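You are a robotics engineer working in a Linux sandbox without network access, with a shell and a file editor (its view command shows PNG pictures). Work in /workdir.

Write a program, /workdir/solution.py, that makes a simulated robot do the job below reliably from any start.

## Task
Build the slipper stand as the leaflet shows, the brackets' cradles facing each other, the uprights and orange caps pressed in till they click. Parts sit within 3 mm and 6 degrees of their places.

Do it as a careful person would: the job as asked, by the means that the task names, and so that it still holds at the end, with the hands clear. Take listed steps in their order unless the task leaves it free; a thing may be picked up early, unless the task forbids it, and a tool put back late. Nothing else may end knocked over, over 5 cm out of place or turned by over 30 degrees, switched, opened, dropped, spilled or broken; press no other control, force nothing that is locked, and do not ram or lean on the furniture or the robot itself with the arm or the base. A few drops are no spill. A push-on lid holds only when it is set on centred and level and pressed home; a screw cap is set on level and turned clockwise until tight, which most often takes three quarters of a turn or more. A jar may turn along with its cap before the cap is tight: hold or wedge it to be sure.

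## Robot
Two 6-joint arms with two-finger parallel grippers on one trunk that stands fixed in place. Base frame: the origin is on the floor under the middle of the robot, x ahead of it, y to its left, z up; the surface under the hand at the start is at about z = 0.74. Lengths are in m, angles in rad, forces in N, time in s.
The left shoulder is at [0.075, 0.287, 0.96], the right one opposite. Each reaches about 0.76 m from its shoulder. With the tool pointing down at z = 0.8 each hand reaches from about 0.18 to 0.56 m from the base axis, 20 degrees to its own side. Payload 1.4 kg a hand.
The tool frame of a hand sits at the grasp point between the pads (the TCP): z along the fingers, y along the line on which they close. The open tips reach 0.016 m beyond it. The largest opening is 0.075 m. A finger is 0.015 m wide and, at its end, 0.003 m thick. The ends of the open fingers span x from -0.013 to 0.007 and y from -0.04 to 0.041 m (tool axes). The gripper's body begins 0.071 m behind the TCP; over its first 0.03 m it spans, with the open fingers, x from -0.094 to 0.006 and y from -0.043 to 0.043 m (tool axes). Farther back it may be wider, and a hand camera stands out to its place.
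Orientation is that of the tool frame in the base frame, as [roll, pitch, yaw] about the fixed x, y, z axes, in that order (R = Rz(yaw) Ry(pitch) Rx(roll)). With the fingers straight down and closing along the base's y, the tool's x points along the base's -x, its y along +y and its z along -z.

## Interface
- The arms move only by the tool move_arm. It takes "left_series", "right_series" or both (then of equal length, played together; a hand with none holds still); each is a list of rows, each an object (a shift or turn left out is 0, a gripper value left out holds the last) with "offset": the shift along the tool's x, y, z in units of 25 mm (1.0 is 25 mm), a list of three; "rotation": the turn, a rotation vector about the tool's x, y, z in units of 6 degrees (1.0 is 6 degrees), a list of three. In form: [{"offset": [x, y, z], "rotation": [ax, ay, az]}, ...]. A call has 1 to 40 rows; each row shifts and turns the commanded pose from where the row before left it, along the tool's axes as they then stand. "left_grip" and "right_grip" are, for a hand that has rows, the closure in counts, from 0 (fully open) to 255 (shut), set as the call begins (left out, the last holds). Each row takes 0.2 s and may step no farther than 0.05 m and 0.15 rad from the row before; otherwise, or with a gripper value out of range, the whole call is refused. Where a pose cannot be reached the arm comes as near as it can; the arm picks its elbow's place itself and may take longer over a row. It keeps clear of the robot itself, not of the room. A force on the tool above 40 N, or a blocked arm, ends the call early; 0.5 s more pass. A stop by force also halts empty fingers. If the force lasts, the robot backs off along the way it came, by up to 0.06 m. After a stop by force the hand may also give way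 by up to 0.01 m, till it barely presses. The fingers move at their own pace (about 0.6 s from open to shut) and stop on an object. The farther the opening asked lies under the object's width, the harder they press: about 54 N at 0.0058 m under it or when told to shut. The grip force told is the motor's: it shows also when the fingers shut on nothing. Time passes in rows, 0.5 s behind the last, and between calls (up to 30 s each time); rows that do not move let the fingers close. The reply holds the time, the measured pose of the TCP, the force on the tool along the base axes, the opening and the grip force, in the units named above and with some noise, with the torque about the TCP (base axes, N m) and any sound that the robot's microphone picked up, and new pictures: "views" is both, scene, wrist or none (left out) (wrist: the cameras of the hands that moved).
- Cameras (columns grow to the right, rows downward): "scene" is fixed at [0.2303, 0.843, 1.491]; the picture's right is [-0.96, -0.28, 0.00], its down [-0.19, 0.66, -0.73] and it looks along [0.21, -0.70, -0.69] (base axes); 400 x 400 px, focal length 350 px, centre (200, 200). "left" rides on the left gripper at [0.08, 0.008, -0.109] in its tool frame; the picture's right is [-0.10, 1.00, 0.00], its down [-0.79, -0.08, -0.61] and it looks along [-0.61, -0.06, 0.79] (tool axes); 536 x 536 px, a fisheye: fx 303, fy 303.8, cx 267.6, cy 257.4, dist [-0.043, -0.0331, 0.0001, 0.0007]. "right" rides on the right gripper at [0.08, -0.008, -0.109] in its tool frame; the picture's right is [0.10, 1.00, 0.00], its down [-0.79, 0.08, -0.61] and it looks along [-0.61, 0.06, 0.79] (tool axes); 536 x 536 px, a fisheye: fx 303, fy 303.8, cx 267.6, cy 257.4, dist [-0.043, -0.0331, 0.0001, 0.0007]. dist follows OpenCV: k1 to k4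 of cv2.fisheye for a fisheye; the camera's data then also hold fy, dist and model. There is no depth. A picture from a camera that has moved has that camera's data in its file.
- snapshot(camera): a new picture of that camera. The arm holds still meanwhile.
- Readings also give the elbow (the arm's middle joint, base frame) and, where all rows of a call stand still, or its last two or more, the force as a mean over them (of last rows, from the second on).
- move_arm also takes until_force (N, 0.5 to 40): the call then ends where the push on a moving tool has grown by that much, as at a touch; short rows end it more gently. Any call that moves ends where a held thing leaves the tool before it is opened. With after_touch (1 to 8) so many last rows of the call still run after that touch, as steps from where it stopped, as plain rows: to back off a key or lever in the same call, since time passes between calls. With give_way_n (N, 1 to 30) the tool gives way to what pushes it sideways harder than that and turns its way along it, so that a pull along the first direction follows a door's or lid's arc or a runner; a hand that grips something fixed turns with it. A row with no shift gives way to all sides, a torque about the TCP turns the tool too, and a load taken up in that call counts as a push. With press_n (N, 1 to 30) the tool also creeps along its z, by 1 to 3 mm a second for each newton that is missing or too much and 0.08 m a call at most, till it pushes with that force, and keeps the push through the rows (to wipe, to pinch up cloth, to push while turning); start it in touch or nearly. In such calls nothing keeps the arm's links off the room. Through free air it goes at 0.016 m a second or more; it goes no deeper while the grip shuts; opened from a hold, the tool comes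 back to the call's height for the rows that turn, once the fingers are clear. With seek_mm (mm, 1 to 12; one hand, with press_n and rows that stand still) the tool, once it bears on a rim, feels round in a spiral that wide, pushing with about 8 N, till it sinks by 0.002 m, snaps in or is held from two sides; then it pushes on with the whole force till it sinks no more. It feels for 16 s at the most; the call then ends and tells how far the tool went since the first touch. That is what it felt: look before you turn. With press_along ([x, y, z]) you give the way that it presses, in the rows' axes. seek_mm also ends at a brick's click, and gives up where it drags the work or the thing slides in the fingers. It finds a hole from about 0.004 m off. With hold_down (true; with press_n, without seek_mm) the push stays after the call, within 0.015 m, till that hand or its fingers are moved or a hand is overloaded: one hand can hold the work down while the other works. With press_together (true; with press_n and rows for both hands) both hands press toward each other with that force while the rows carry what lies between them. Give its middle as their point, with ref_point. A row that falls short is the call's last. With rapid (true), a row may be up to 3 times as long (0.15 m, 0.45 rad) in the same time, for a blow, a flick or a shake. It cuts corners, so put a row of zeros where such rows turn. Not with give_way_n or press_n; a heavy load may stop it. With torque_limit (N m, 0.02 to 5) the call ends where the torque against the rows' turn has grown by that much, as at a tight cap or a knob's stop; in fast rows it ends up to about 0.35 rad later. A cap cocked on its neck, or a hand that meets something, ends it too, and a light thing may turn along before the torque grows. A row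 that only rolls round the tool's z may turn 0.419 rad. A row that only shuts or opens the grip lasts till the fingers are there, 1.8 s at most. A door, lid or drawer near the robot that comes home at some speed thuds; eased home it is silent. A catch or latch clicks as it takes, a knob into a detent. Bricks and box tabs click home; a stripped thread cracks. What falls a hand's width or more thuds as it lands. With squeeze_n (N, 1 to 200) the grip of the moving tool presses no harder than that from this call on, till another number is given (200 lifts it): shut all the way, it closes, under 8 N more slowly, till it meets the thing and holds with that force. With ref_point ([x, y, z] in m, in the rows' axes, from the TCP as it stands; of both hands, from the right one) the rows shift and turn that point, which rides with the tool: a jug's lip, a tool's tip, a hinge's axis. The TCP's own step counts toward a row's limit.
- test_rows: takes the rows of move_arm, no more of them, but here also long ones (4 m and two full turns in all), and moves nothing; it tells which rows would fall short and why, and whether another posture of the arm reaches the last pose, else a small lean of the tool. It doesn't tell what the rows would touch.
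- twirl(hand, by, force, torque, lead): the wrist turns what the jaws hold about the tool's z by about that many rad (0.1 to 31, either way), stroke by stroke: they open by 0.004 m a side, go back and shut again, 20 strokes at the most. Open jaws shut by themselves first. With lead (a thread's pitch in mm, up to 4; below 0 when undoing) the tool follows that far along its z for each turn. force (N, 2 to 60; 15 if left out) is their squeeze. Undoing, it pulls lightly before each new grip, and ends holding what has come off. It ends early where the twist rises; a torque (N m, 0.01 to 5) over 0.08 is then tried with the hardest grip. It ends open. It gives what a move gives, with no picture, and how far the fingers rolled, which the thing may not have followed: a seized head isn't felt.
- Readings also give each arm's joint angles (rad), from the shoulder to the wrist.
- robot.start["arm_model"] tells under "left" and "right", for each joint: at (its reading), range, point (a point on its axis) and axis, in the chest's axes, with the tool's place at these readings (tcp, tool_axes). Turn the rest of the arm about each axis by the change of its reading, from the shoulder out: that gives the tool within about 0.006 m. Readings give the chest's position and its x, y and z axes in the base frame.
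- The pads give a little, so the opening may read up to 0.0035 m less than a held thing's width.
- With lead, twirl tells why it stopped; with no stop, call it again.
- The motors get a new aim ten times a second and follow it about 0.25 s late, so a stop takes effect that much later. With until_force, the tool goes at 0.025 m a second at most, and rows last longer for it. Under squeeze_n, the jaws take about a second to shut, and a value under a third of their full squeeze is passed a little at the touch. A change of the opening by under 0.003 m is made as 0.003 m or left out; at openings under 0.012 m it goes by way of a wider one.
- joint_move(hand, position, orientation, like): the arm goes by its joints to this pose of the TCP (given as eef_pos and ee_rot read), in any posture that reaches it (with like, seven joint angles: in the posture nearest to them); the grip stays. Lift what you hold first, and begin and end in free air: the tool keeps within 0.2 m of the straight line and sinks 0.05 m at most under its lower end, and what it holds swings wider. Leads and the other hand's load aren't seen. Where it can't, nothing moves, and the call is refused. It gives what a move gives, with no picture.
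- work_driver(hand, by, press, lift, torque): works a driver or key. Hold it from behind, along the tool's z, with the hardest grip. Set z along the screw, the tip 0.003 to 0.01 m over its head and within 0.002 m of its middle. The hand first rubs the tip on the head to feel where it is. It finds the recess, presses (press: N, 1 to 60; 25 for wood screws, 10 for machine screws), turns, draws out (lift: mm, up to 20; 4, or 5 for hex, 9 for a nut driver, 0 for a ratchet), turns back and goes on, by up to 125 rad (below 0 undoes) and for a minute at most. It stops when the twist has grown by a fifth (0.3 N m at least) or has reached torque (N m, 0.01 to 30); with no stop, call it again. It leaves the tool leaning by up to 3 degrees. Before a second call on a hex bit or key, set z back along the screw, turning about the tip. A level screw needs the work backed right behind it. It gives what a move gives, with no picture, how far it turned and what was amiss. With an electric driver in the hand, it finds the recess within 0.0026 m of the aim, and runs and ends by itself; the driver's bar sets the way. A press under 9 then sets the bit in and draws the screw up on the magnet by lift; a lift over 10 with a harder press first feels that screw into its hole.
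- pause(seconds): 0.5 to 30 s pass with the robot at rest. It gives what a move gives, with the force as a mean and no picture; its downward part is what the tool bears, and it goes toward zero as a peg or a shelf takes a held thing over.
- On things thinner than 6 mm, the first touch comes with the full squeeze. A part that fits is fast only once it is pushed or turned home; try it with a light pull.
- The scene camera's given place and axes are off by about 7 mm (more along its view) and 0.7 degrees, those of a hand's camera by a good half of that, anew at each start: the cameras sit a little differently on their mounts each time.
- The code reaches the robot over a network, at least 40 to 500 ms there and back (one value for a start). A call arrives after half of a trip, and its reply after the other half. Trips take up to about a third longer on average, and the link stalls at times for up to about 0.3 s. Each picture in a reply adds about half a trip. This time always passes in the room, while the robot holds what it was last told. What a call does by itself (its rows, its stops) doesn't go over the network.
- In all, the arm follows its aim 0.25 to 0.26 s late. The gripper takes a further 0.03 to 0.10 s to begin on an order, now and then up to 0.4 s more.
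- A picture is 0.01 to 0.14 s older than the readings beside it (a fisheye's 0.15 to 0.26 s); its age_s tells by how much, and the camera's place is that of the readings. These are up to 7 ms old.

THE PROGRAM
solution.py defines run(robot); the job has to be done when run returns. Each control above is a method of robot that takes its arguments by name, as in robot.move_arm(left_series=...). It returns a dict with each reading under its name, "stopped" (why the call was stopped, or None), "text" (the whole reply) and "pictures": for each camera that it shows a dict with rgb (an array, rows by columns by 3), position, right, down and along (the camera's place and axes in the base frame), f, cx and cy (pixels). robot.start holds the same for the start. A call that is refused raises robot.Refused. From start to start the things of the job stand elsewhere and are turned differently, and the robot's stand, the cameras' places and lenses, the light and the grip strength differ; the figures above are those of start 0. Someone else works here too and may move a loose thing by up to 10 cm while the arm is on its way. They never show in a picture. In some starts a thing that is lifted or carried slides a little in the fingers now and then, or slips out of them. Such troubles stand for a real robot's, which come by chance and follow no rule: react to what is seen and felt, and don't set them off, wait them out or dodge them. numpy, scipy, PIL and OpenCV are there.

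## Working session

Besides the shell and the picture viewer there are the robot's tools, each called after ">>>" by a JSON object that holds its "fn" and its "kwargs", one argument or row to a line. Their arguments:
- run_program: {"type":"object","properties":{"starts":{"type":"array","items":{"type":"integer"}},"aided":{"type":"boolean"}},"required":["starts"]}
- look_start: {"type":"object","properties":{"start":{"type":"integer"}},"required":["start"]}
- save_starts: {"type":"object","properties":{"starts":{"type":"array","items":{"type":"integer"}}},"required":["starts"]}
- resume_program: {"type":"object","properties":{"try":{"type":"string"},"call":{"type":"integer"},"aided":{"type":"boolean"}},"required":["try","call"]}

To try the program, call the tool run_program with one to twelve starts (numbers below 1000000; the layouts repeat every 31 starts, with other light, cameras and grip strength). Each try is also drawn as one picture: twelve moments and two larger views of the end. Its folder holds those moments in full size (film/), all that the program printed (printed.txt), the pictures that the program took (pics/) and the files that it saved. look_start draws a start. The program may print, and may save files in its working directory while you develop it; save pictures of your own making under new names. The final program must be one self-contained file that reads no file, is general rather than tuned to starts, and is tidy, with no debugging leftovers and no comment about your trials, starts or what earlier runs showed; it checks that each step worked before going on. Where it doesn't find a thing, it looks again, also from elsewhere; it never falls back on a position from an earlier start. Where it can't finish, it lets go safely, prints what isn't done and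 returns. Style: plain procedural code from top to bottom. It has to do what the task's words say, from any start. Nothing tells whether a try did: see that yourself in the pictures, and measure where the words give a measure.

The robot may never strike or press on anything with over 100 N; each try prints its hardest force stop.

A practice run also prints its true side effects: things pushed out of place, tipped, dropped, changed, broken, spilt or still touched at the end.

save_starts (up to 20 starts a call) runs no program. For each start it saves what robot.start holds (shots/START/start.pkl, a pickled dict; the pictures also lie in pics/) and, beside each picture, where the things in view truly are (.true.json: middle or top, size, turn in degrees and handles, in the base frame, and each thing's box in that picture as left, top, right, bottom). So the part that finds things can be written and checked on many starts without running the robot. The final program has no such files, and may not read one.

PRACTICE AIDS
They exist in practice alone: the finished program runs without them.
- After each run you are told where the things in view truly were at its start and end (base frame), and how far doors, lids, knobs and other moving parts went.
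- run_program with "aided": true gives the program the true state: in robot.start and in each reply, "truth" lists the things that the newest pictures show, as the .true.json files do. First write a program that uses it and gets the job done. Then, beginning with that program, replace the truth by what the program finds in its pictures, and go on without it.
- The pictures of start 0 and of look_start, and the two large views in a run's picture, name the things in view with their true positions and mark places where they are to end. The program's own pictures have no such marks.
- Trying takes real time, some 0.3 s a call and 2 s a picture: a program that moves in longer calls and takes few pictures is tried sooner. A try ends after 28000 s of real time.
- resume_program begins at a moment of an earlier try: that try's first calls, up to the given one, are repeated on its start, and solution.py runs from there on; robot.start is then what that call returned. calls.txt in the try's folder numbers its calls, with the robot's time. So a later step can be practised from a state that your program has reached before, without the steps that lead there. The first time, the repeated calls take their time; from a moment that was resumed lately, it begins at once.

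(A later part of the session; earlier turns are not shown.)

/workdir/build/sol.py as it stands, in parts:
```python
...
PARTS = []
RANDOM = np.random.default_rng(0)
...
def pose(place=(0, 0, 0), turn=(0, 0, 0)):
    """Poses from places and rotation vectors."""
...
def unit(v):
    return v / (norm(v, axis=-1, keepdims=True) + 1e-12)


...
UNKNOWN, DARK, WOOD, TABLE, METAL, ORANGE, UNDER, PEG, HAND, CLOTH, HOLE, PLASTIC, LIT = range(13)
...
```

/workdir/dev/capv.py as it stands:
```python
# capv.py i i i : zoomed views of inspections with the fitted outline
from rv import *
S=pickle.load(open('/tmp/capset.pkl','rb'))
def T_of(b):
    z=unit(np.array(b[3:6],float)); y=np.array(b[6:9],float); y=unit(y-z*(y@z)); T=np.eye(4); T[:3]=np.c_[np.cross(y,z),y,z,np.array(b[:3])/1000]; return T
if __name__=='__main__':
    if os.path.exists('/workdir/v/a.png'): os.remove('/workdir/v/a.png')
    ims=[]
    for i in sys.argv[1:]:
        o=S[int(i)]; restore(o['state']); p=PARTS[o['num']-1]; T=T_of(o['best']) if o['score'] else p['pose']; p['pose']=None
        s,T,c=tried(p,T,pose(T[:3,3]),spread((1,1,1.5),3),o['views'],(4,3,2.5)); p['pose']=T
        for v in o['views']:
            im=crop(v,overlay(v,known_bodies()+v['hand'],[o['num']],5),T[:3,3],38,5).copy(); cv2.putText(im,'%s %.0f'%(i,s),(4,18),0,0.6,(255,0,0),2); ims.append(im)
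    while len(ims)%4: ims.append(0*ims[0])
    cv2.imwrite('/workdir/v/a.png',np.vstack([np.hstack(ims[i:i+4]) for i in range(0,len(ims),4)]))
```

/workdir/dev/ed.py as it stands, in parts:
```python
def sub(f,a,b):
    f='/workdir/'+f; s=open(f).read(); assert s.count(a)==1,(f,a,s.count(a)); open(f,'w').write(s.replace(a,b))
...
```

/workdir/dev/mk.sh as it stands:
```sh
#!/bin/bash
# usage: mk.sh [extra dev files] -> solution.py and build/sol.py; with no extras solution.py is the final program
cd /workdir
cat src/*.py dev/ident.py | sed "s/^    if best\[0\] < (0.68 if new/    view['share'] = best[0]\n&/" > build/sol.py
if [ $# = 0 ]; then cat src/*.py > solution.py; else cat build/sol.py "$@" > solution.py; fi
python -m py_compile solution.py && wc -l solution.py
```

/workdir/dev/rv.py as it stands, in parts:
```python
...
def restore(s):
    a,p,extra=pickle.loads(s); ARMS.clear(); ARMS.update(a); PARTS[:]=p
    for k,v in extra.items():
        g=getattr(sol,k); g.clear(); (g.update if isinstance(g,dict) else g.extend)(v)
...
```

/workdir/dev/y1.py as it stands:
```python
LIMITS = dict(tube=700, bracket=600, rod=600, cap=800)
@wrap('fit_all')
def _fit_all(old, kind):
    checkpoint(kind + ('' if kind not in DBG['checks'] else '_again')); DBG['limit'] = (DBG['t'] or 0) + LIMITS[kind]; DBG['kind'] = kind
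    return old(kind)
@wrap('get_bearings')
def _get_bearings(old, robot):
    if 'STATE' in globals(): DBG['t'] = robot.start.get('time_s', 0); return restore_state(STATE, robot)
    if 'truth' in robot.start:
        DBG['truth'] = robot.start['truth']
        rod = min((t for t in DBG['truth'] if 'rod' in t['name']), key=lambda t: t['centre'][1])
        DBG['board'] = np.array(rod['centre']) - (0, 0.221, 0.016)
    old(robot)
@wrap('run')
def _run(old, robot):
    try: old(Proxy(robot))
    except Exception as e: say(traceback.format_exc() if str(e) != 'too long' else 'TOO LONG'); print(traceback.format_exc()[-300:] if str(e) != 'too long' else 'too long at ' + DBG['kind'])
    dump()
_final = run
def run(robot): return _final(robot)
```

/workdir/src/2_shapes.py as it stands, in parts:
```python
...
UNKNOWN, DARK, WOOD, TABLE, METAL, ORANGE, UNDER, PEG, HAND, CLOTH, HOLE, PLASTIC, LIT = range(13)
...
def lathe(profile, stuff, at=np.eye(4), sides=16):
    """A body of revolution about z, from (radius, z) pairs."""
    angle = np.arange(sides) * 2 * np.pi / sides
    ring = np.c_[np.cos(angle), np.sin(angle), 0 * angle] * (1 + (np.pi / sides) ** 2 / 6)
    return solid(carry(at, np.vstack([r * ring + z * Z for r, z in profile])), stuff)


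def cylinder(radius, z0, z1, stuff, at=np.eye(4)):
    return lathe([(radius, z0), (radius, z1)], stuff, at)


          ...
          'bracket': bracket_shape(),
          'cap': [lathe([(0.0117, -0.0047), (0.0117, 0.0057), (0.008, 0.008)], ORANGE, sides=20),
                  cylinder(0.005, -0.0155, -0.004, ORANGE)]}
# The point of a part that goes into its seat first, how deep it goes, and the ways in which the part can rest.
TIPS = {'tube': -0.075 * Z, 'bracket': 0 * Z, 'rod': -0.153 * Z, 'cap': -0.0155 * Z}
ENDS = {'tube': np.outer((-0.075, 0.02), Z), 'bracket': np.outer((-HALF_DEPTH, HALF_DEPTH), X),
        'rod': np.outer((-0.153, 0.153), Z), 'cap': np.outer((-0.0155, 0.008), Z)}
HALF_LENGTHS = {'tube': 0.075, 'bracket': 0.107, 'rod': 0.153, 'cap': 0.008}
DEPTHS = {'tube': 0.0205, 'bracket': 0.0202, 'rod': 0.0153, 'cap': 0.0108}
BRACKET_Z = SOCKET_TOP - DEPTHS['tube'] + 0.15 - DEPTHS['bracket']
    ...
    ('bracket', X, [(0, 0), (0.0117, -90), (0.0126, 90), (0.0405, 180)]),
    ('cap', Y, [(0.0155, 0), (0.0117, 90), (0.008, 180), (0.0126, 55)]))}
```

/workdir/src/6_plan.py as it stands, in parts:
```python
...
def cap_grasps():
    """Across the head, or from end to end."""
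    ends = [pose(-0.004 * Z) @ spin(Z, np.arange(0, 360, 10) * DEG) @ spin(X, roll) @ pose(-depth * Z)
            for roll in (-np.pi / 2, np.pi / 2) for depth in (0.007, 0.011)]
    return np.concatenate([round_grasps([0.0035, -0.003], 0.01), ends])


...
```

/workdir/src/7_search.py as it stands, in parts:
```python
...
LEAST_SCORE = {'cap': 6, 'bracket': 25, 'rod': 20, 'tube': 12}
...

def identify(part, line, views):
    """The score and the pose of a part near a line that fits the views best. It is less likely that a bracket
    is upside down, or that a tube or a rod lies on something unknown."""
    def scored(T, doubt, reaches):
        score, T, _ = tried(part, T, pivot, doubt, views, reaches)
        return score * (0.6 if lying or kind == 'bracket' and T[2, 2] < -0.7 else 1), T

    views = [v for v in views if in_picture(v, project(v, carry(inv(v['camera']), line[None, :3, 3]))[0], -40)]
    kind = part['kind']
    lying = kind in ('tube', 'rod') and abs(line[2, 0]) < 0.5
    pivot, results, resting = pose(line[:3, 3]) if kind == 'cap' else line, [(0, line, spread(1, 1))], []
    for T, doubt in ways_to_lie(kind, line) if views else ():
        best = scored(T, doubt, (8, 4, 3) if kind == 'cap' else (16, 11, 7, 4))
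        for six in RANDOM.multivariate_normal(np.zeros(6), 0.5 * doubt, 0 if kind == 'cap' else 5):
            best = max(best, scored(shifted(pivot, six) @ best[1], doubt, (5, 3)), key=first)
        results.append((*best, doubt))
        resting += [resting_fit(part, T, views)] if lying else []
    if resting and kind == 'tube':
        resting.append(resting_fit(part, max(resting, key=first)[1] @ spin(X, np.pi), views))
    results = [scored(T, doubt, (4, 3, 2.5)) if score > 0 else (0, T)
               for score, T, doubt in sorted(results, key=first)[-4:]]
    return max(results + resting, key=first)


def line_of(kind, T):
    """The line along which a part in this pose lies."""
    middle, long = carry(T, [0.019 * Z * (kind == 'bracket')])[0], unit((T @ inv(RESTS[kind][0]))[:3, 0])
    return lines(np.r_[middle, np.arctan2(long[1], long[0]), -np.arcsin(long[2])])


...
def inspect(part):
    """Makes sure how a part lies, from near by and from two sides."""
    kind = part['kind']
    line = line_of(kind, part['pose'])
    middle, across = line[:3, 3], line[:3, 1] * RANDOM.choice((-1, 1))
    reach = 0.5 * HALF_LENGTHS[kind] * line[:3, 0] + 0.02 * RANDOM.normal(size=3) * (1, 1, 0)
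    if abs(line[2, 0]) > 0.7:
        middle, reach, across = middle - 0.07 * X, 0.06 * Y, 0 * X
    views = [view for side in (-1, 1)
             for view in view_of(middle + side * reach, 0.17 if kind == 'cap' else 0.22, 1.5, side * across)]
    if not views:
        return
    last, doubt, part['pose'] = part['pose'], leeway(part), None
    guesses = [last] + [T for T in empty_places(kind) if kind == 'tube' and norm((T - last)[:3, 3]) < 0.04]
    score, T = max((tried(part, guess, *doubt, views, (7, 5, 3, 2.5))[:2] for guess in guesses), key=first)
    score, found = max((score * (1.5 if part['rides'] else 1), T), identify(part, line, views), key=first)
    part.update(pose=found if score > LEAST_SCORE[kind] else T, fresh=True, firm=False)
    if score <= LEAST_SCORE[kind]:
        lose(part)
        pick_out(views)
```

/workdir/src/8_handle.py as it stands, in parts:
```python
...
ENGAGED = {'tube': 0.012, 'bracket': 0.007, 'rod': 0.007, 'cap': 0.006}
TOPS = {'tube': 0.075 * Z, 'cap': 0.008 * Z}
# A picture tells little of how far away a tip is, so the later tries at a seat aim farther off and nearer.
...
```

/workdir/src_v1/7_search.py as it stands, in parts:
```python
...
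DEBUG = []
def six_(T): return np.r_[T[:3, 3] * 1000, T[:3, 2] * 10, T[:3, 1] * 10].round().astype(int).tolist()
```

```bash
cd /workdir/dev && python - <<'E'
from ed import sub
sub('src/2_shapes.py',"""[lathe([(0.0117, -0.0047), (0.0117, 0.0057), (0.008, 0.008)], ORANGE, sides=20),
                  cylinder(0.005, -0.0155, -0.004, ORANGE)]}""","""[lathe([(0.0117, -0.0047), (0.0117, 0.0052), (0.009, 0.0079), (0.0046, 0.0089)], ORANGE, sides=20),
                  cylinder(0.0053, -0.0142, -0.0042, ORANGE)]}""")
sub('src/2_shapes.py',"'cap': -0.0155 * Z}","'cap': -0.0147 * Z}")
sub('src/2_shapes.py',"np.outer((-0.0155, 0.008), Z)","np.outer((-0.0147, 0.009), Z)")
sub('src/2_shapes.py',"'cap': 0.0108}","'cap': 0.01}")
sub('src/2_shapes.py',"[(0.0155, 0), (0.0117, 90), (0.008, 180), (0.0126, 55)]","[(0.0153, 0), (0.012, 90), (0.0098, 180), (0.0128, 54)]")
sub('src/8_handle.py',"'cap': 0.008 * Z}","'cap': 0.009 * Z}")
sub('src/6_plan.py',"ends = [pose(-0.004 * Z)","ends = [pose(-0.003 * Z)")
sub('src/7_search.py',"0.02 * RANDOM.normal(size=3) * (1, 1, 0)","RANDOM.uniform(-0.015, 0.015, 3) * (1, 1, 0)")
E
./mk.sh dev/dbg.py dev/log.py dev/y1.py; cat > capid.py <<'E'
# identify on all inspections: best and best different pose
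from capv import *
import multiprocessing as mp
def one(i):
    o=S[i]; restore(o['state']); p=PARTS[o['num']-1]; T0=p['pose']; p['pose']=None; t=time.process_time()
    if o['score']: T0=T_of(o['best']); T0[:2,3]+=np.random.default_rng(i).normal(0,0.002,2)
    s,T=identify(p,line_of('cap',T0),o['views']); L=DEBUG[-1]
    other=[x for x in L if unit(np.array(x[0][3:6]))@T[:3,2]<0.9]
    return '%d %s %.0f|%s%s'%(i,str(six_(T)[2:6]).replace(' ',''),s,'%.0f'%other[0][1] if other else '-','' if not o['score'] or unit(np.array(o['best'][3:6]))@T[:3,2]>0.9 else ' DIFF'), time.process_time()-t
with mp.Pool(2) as P: r=P.map(one,range(len(S)))
print('; '.join(x[0] for x in r)); print('cpu',np.mean([x[1] for x in r]))
E
OMP_NUM_THREADS=1 python capid.py
```

```text
2054 solution.py
0 [13,8,0,6] 0|0; 1 [13,-10,0,0] 21|-; 2 [12,2,-8,6] 22|-; 3 [12,1,-8,6] 21|-; 4 [13,2,-8,6] 26|3; 5 [13,1,-8,6] 12|8; 6 [16,0,0,10] 26|3; 7 [55,0,0,10] 0|-; 8 [15,0,0,10] 27|2; 9 [55,0,0,10] 0|-; 10 [14,0,0,10] 21|18; 11 [13,-6,6,6] 0|0; 12 [16,0,0,10] 27|13; 13 [11,-7,7,0] 9|-; 14 [11,-8,7,0] 21|-; 15 [12,-8,6,0] 14|-; 16 [12,-8,7,0] 22|-; 17 [16,0,0,10] 27|3; 18 [10,0,0,-10] 37|8; 19 [10,0,0,-10] 38|6; 20 [10,0,0,-10] 41|11; 21 [9,0,0,-10] 34|3; 22 [13,-6,-6,6] 0|0; 23 [15,0,0,10] 18|1; 24 [9,0,0,-10] 35|6; 25 [9,0,0,-10] 38|3; 26 [12,-10,0,0] 0|0 DIFF; 27 [10,0,0,-10] 38|6; 28 [13,6,-8,0] 20|-; 29 [13,5,6,6] 10|3; 30 [13,5,6,6] 24|-; 31 [13,5,6,6] 26|2; 32 [13,5,6,6] 20|-; 33 [16,0,0,10] 22|8; 34 [10,0,0,-10] 39|5; 35 [10,0,0,-10] 32|12; 36 [10,0,0,-10] 40|8; 37 [10,0,0,-10] 38|6; 38 [15,0,0,10] 22|12; 39 [10,0,0,-10] 29|7; 40 [10,0,0,-10] 38|9; 41 [10,0,0,-10] 38|13; 42 [10,0,0,-10] 33|11; 43 [16,0,0,10] 16|7; 44 [13,-3,-7,6] 27|8; 45 [13,-5,-6,6] 5|3; 46 [13,-4,-7,6] 21|6; 47 [12,-4,-7,6] 17|6;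 48 [21,0,0,10] 20|-; 49 [13,10,2,0] 31|8; 50 [13,10,2,0] 29|8; 51 [13,10,2,0] 22|1; 52 [11,10,2,0] 20|6; 53 [15,0,0,10] 25|-; 54 [15,0,0,10] 24|4; 55 [15,0,0,10] 25|-; 56 [16,0,0,10] 28|15; 57 [15,0,0,10] 32|5; 58 [16,0,0,10] 24|-2; 59 [13,0,-10,0] 33|13; 60 [13,0,-10,0] 22|10 DIFF; 61 [12,0,-10,0] 28|8; 62 [13,0,-10,0] 25|3; 63 [13,3,9,0] 17|-; 64 [13,6,-6,6] 27|-; 65 [13,6,-6,6] 26|5; 66 [13,6,-6,6] 26|1; 67 [13,6,-6,6] 26|-; 68 [15,0,0,10] 25|3; 69 [10,0,0,-10] 32|8; 70 [10,0,0,-10] 33|9; 71 [9,0,0,-10] 33|7; 72 [10,0,0,-10] 39|11
cpu 0.3705675069863014
```

```bash
cd /workdir/dev && python capv.py 26 10 13 5 29 43
```

```text
(no output)
```

View /workdir/v/a.png

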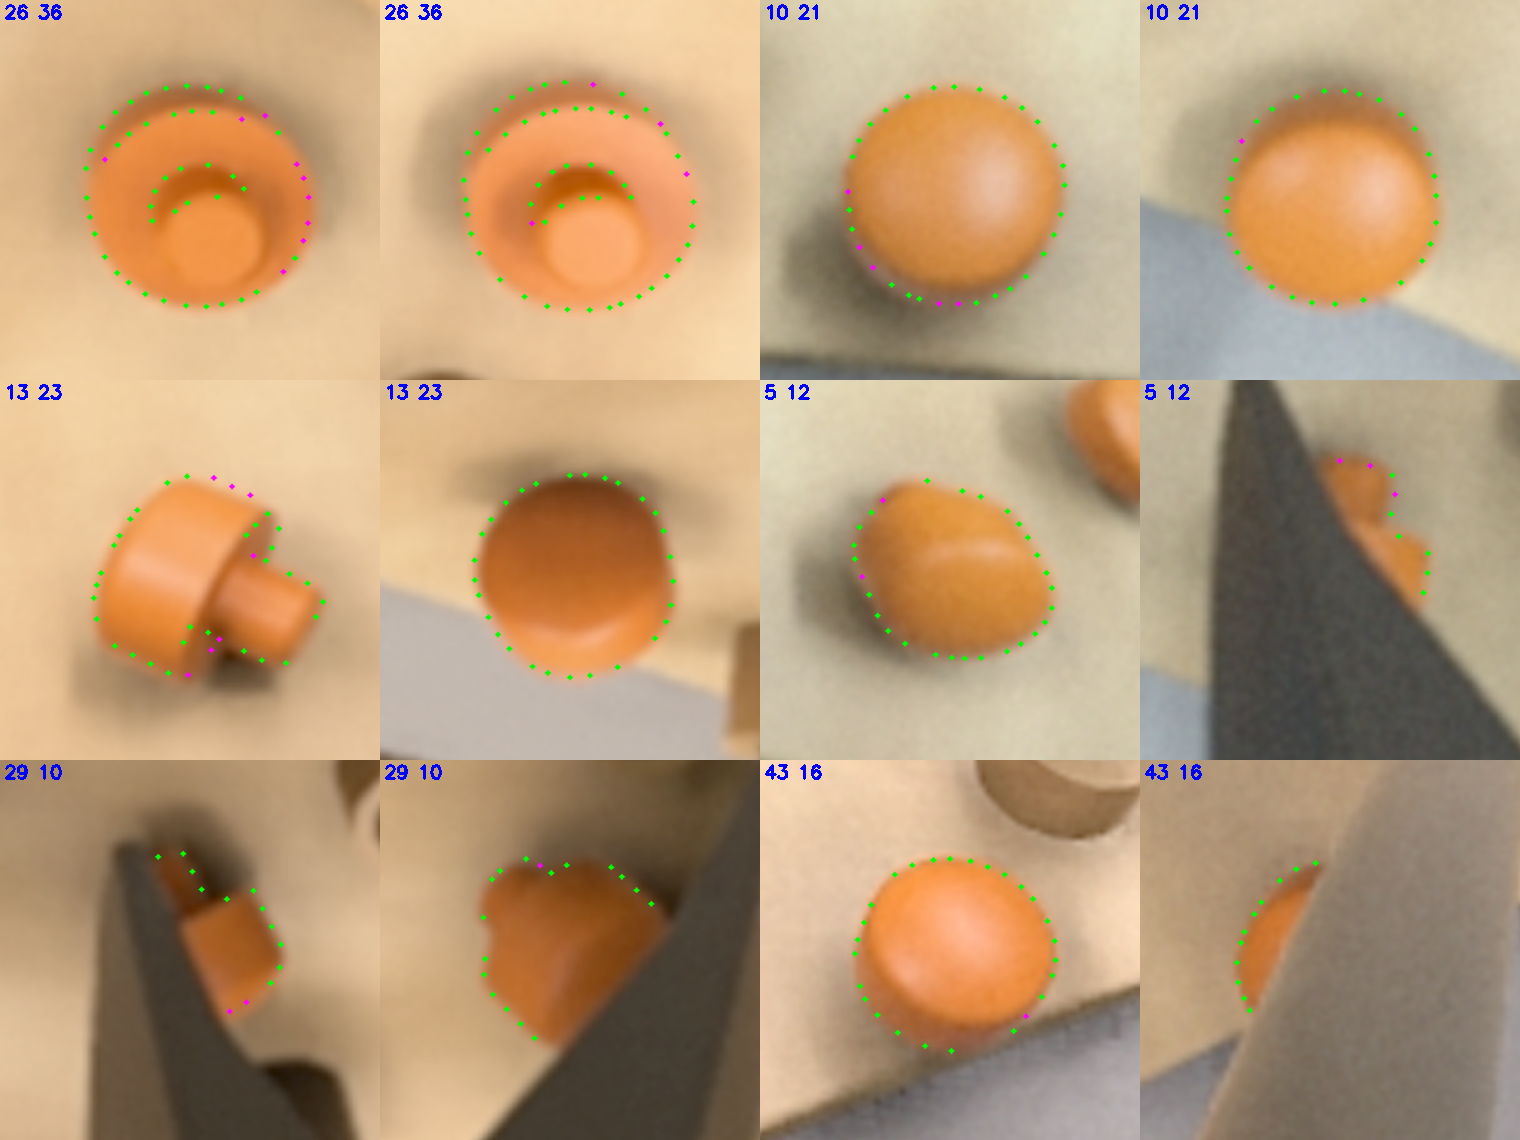

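```bash
cd /workdir/dev && cat > capid2.py <<'E'
from capv import *
import multiprocessing as mp, inspect as I
src=open('/workdir/src/7_search.py').read(); a=src.index('def identify'); b=src.index('def line_of'); base=src[a:b]
V={'now':base,
 'r':base.replace("(8, 4, 3) if","(10, 7, 4) if"),
 'j2':base.replace("0 if kind == 'cap' else 5","2 if kind == 'cap' else 5"),
 'rj2':base.replace("(8, 4, 3) if","(10, 7, 4) if").replace("0 if kind == 'cap' else 5","2 if kind == 'cap' else 5"),
 'same':base.replace("(8, 4, 3) if kind == 'cap' else ","").replace("0 if kind == 'cap' else 5","1 if kind == 'cap' else 5")}
def one(a):
    name,i,seed=a; exec(V[name],sol.__dict__)
    o=S[i]; restore(o['state']); p=PARTS[o['num']-1]; p['pose']=None; t=time.process_time()
    T0=T_of(S[59 if i==60 else i]['best']); up=T0[:3,2].copy(); T0[:2,3]+=np.random.default_rng(i+100*seed).normal(0,0.003,2)
    s,T=sol.identify(p,line_of('cap',T0),o['views'])
    return s,up@T[:3,2]>0.95,time.process_time()-t
ids=[i for i,o in enumerate(S) if o['score']>0]
for name in V:
    with mp.Pool(2) as P: r=np.array(P.map(one,[(name,i,k) for i in ids for k in range(2)]))
    print(name,'n',len(r),'wrong accepted',((r[:,0]>6)&(r[:,1]==0)).sum(),'lost',(r[:,0]<=6).sum(),'mean %.1f cpu %.2f'%(r[:,0].mean(),r[:,2].mean()),flush=True)
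E
OMP_NUM_THREADS=1 python capid2.py
```

```text
now n 134 wrong accepted 2 lost 10 mean 24.4 cpu 0.36
r n 134 wrong accepted 1 lost 6 mean 25.5 cpu 0.35
j2 n 134 wrong accepted 4 lost 3 mean 25.5 cpu 0.78
rj2 n 134 wrong accepted 2 lost 4 mean 25.9 cpu 0.77
same n 134 wrong accepted 1 lost 1 mean 26.9 cpu 0.70
```

```bash
cd /workdir/dev && python - <<'E'
from ed import sub
sub('src/7_search.py',"scored(T, doubt, (8, 4, 3) if kind == 'cap' else (16, 11, 7, 4))","scored(T, doubt, (16, 11, 7, 4))")
sub('src/7_search.py',"0 if kind == 'cap' else 5","1 if kind == 'cap' else 5")
sub('src/7_search.py',"""    part.update(pose=found if score > LEAST_SCORE[kind] else T, fresh=True, firm=False)
""","""    certain = score > 2 * LEAST_SCORE[kind] or found[:3, 2] @ last[:3, 2] > 0.95
    part.update(pose=found if score > LEAST_SCORE[kind] else T, fresh=certain, firm=False)
""")
sub('src/7_search.py','''"""Makes sure how a part lies, from near by and from two sides."""''','''"""Makes sure how a part lies, from near by and from two sides. A poor fit counts if it bears out the last."""''')
E
./mk.sh dev/dbg.py dev/log.py dev/y1.py; grep PICK_OUT ../runs/024_start1/log.txt | sed -n '1,3p;14,70p' | cut -c1-140 | awk 'NR<4 || NR%5==0 || /\[-?[0-9]+, /'
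```

```text
2055 solution.py
[16 50s] PICK_OUT 3 cpu 13 bracket10 [35, -275, 0, 0, 0, 10, 0, -10, 0]; bracket11 [35, -215, 0, 0, 0, 10, 0, 10, 0]; cap12 [-104, -353, 15,
[21 90s] PICK_OUT 2 cpu 2 cap12 [-53, -364, 13, -10, 1, 0, -1, -10, 0];
[107 352s] PICK_OUT 2 cpu 1 cap13 None;
[136 469s] PICK_OUT 3 cpu 2 cap13 None;
[149 515s] PICK_OUT 3 cpu 2 cap13 None;
[161 562s] PICK_OUT 3 cpu 1 cap13 None;
[214 759s] PICK_OUT 2 cpu 2 cap13 None; cap14 None;
[220 785s] PICK_OUT 2 cpu 3 cap13 [-46, -49, 44, 0, 0, -10, 0, 10, 0]; cap14 None;
[228 820s] PICK_OUT 3 cpu 2 cap14 None;
[241 881s] PICK_OUT 3 cpu 1 cap14 None;
[255 938s] PICK_OUT 3 cpu 2 cap14 None;
[267 991s] PICK_OUT 3 cpu 2 cap14 None;
[279 1041s] PICK_OUT 3 cpu 2 cap14 None;
[321 1176s] PICK_OUT 2 cpu 1 cap14 [-115, -182, 12, 3, -10, 0, 10, 3, 0]; cap15 None;
[330 1204s] PICK_OUT 3 cpu 0 cap15 None;
[343 1259s] PICK_OUT 3 cpu 2 cap15 None;
[357 1320s] PICK_OUT 3 cpu 0 cap15 None;
```

```bash
cd /workdir && awk 'length>120' src/*.py; cp -r src src_v11; (cd dev && python smoke.py 11 | tail -2)
```

```text
The stand is built.
11 robot 880s cpu 13 done 14 plans 20
```

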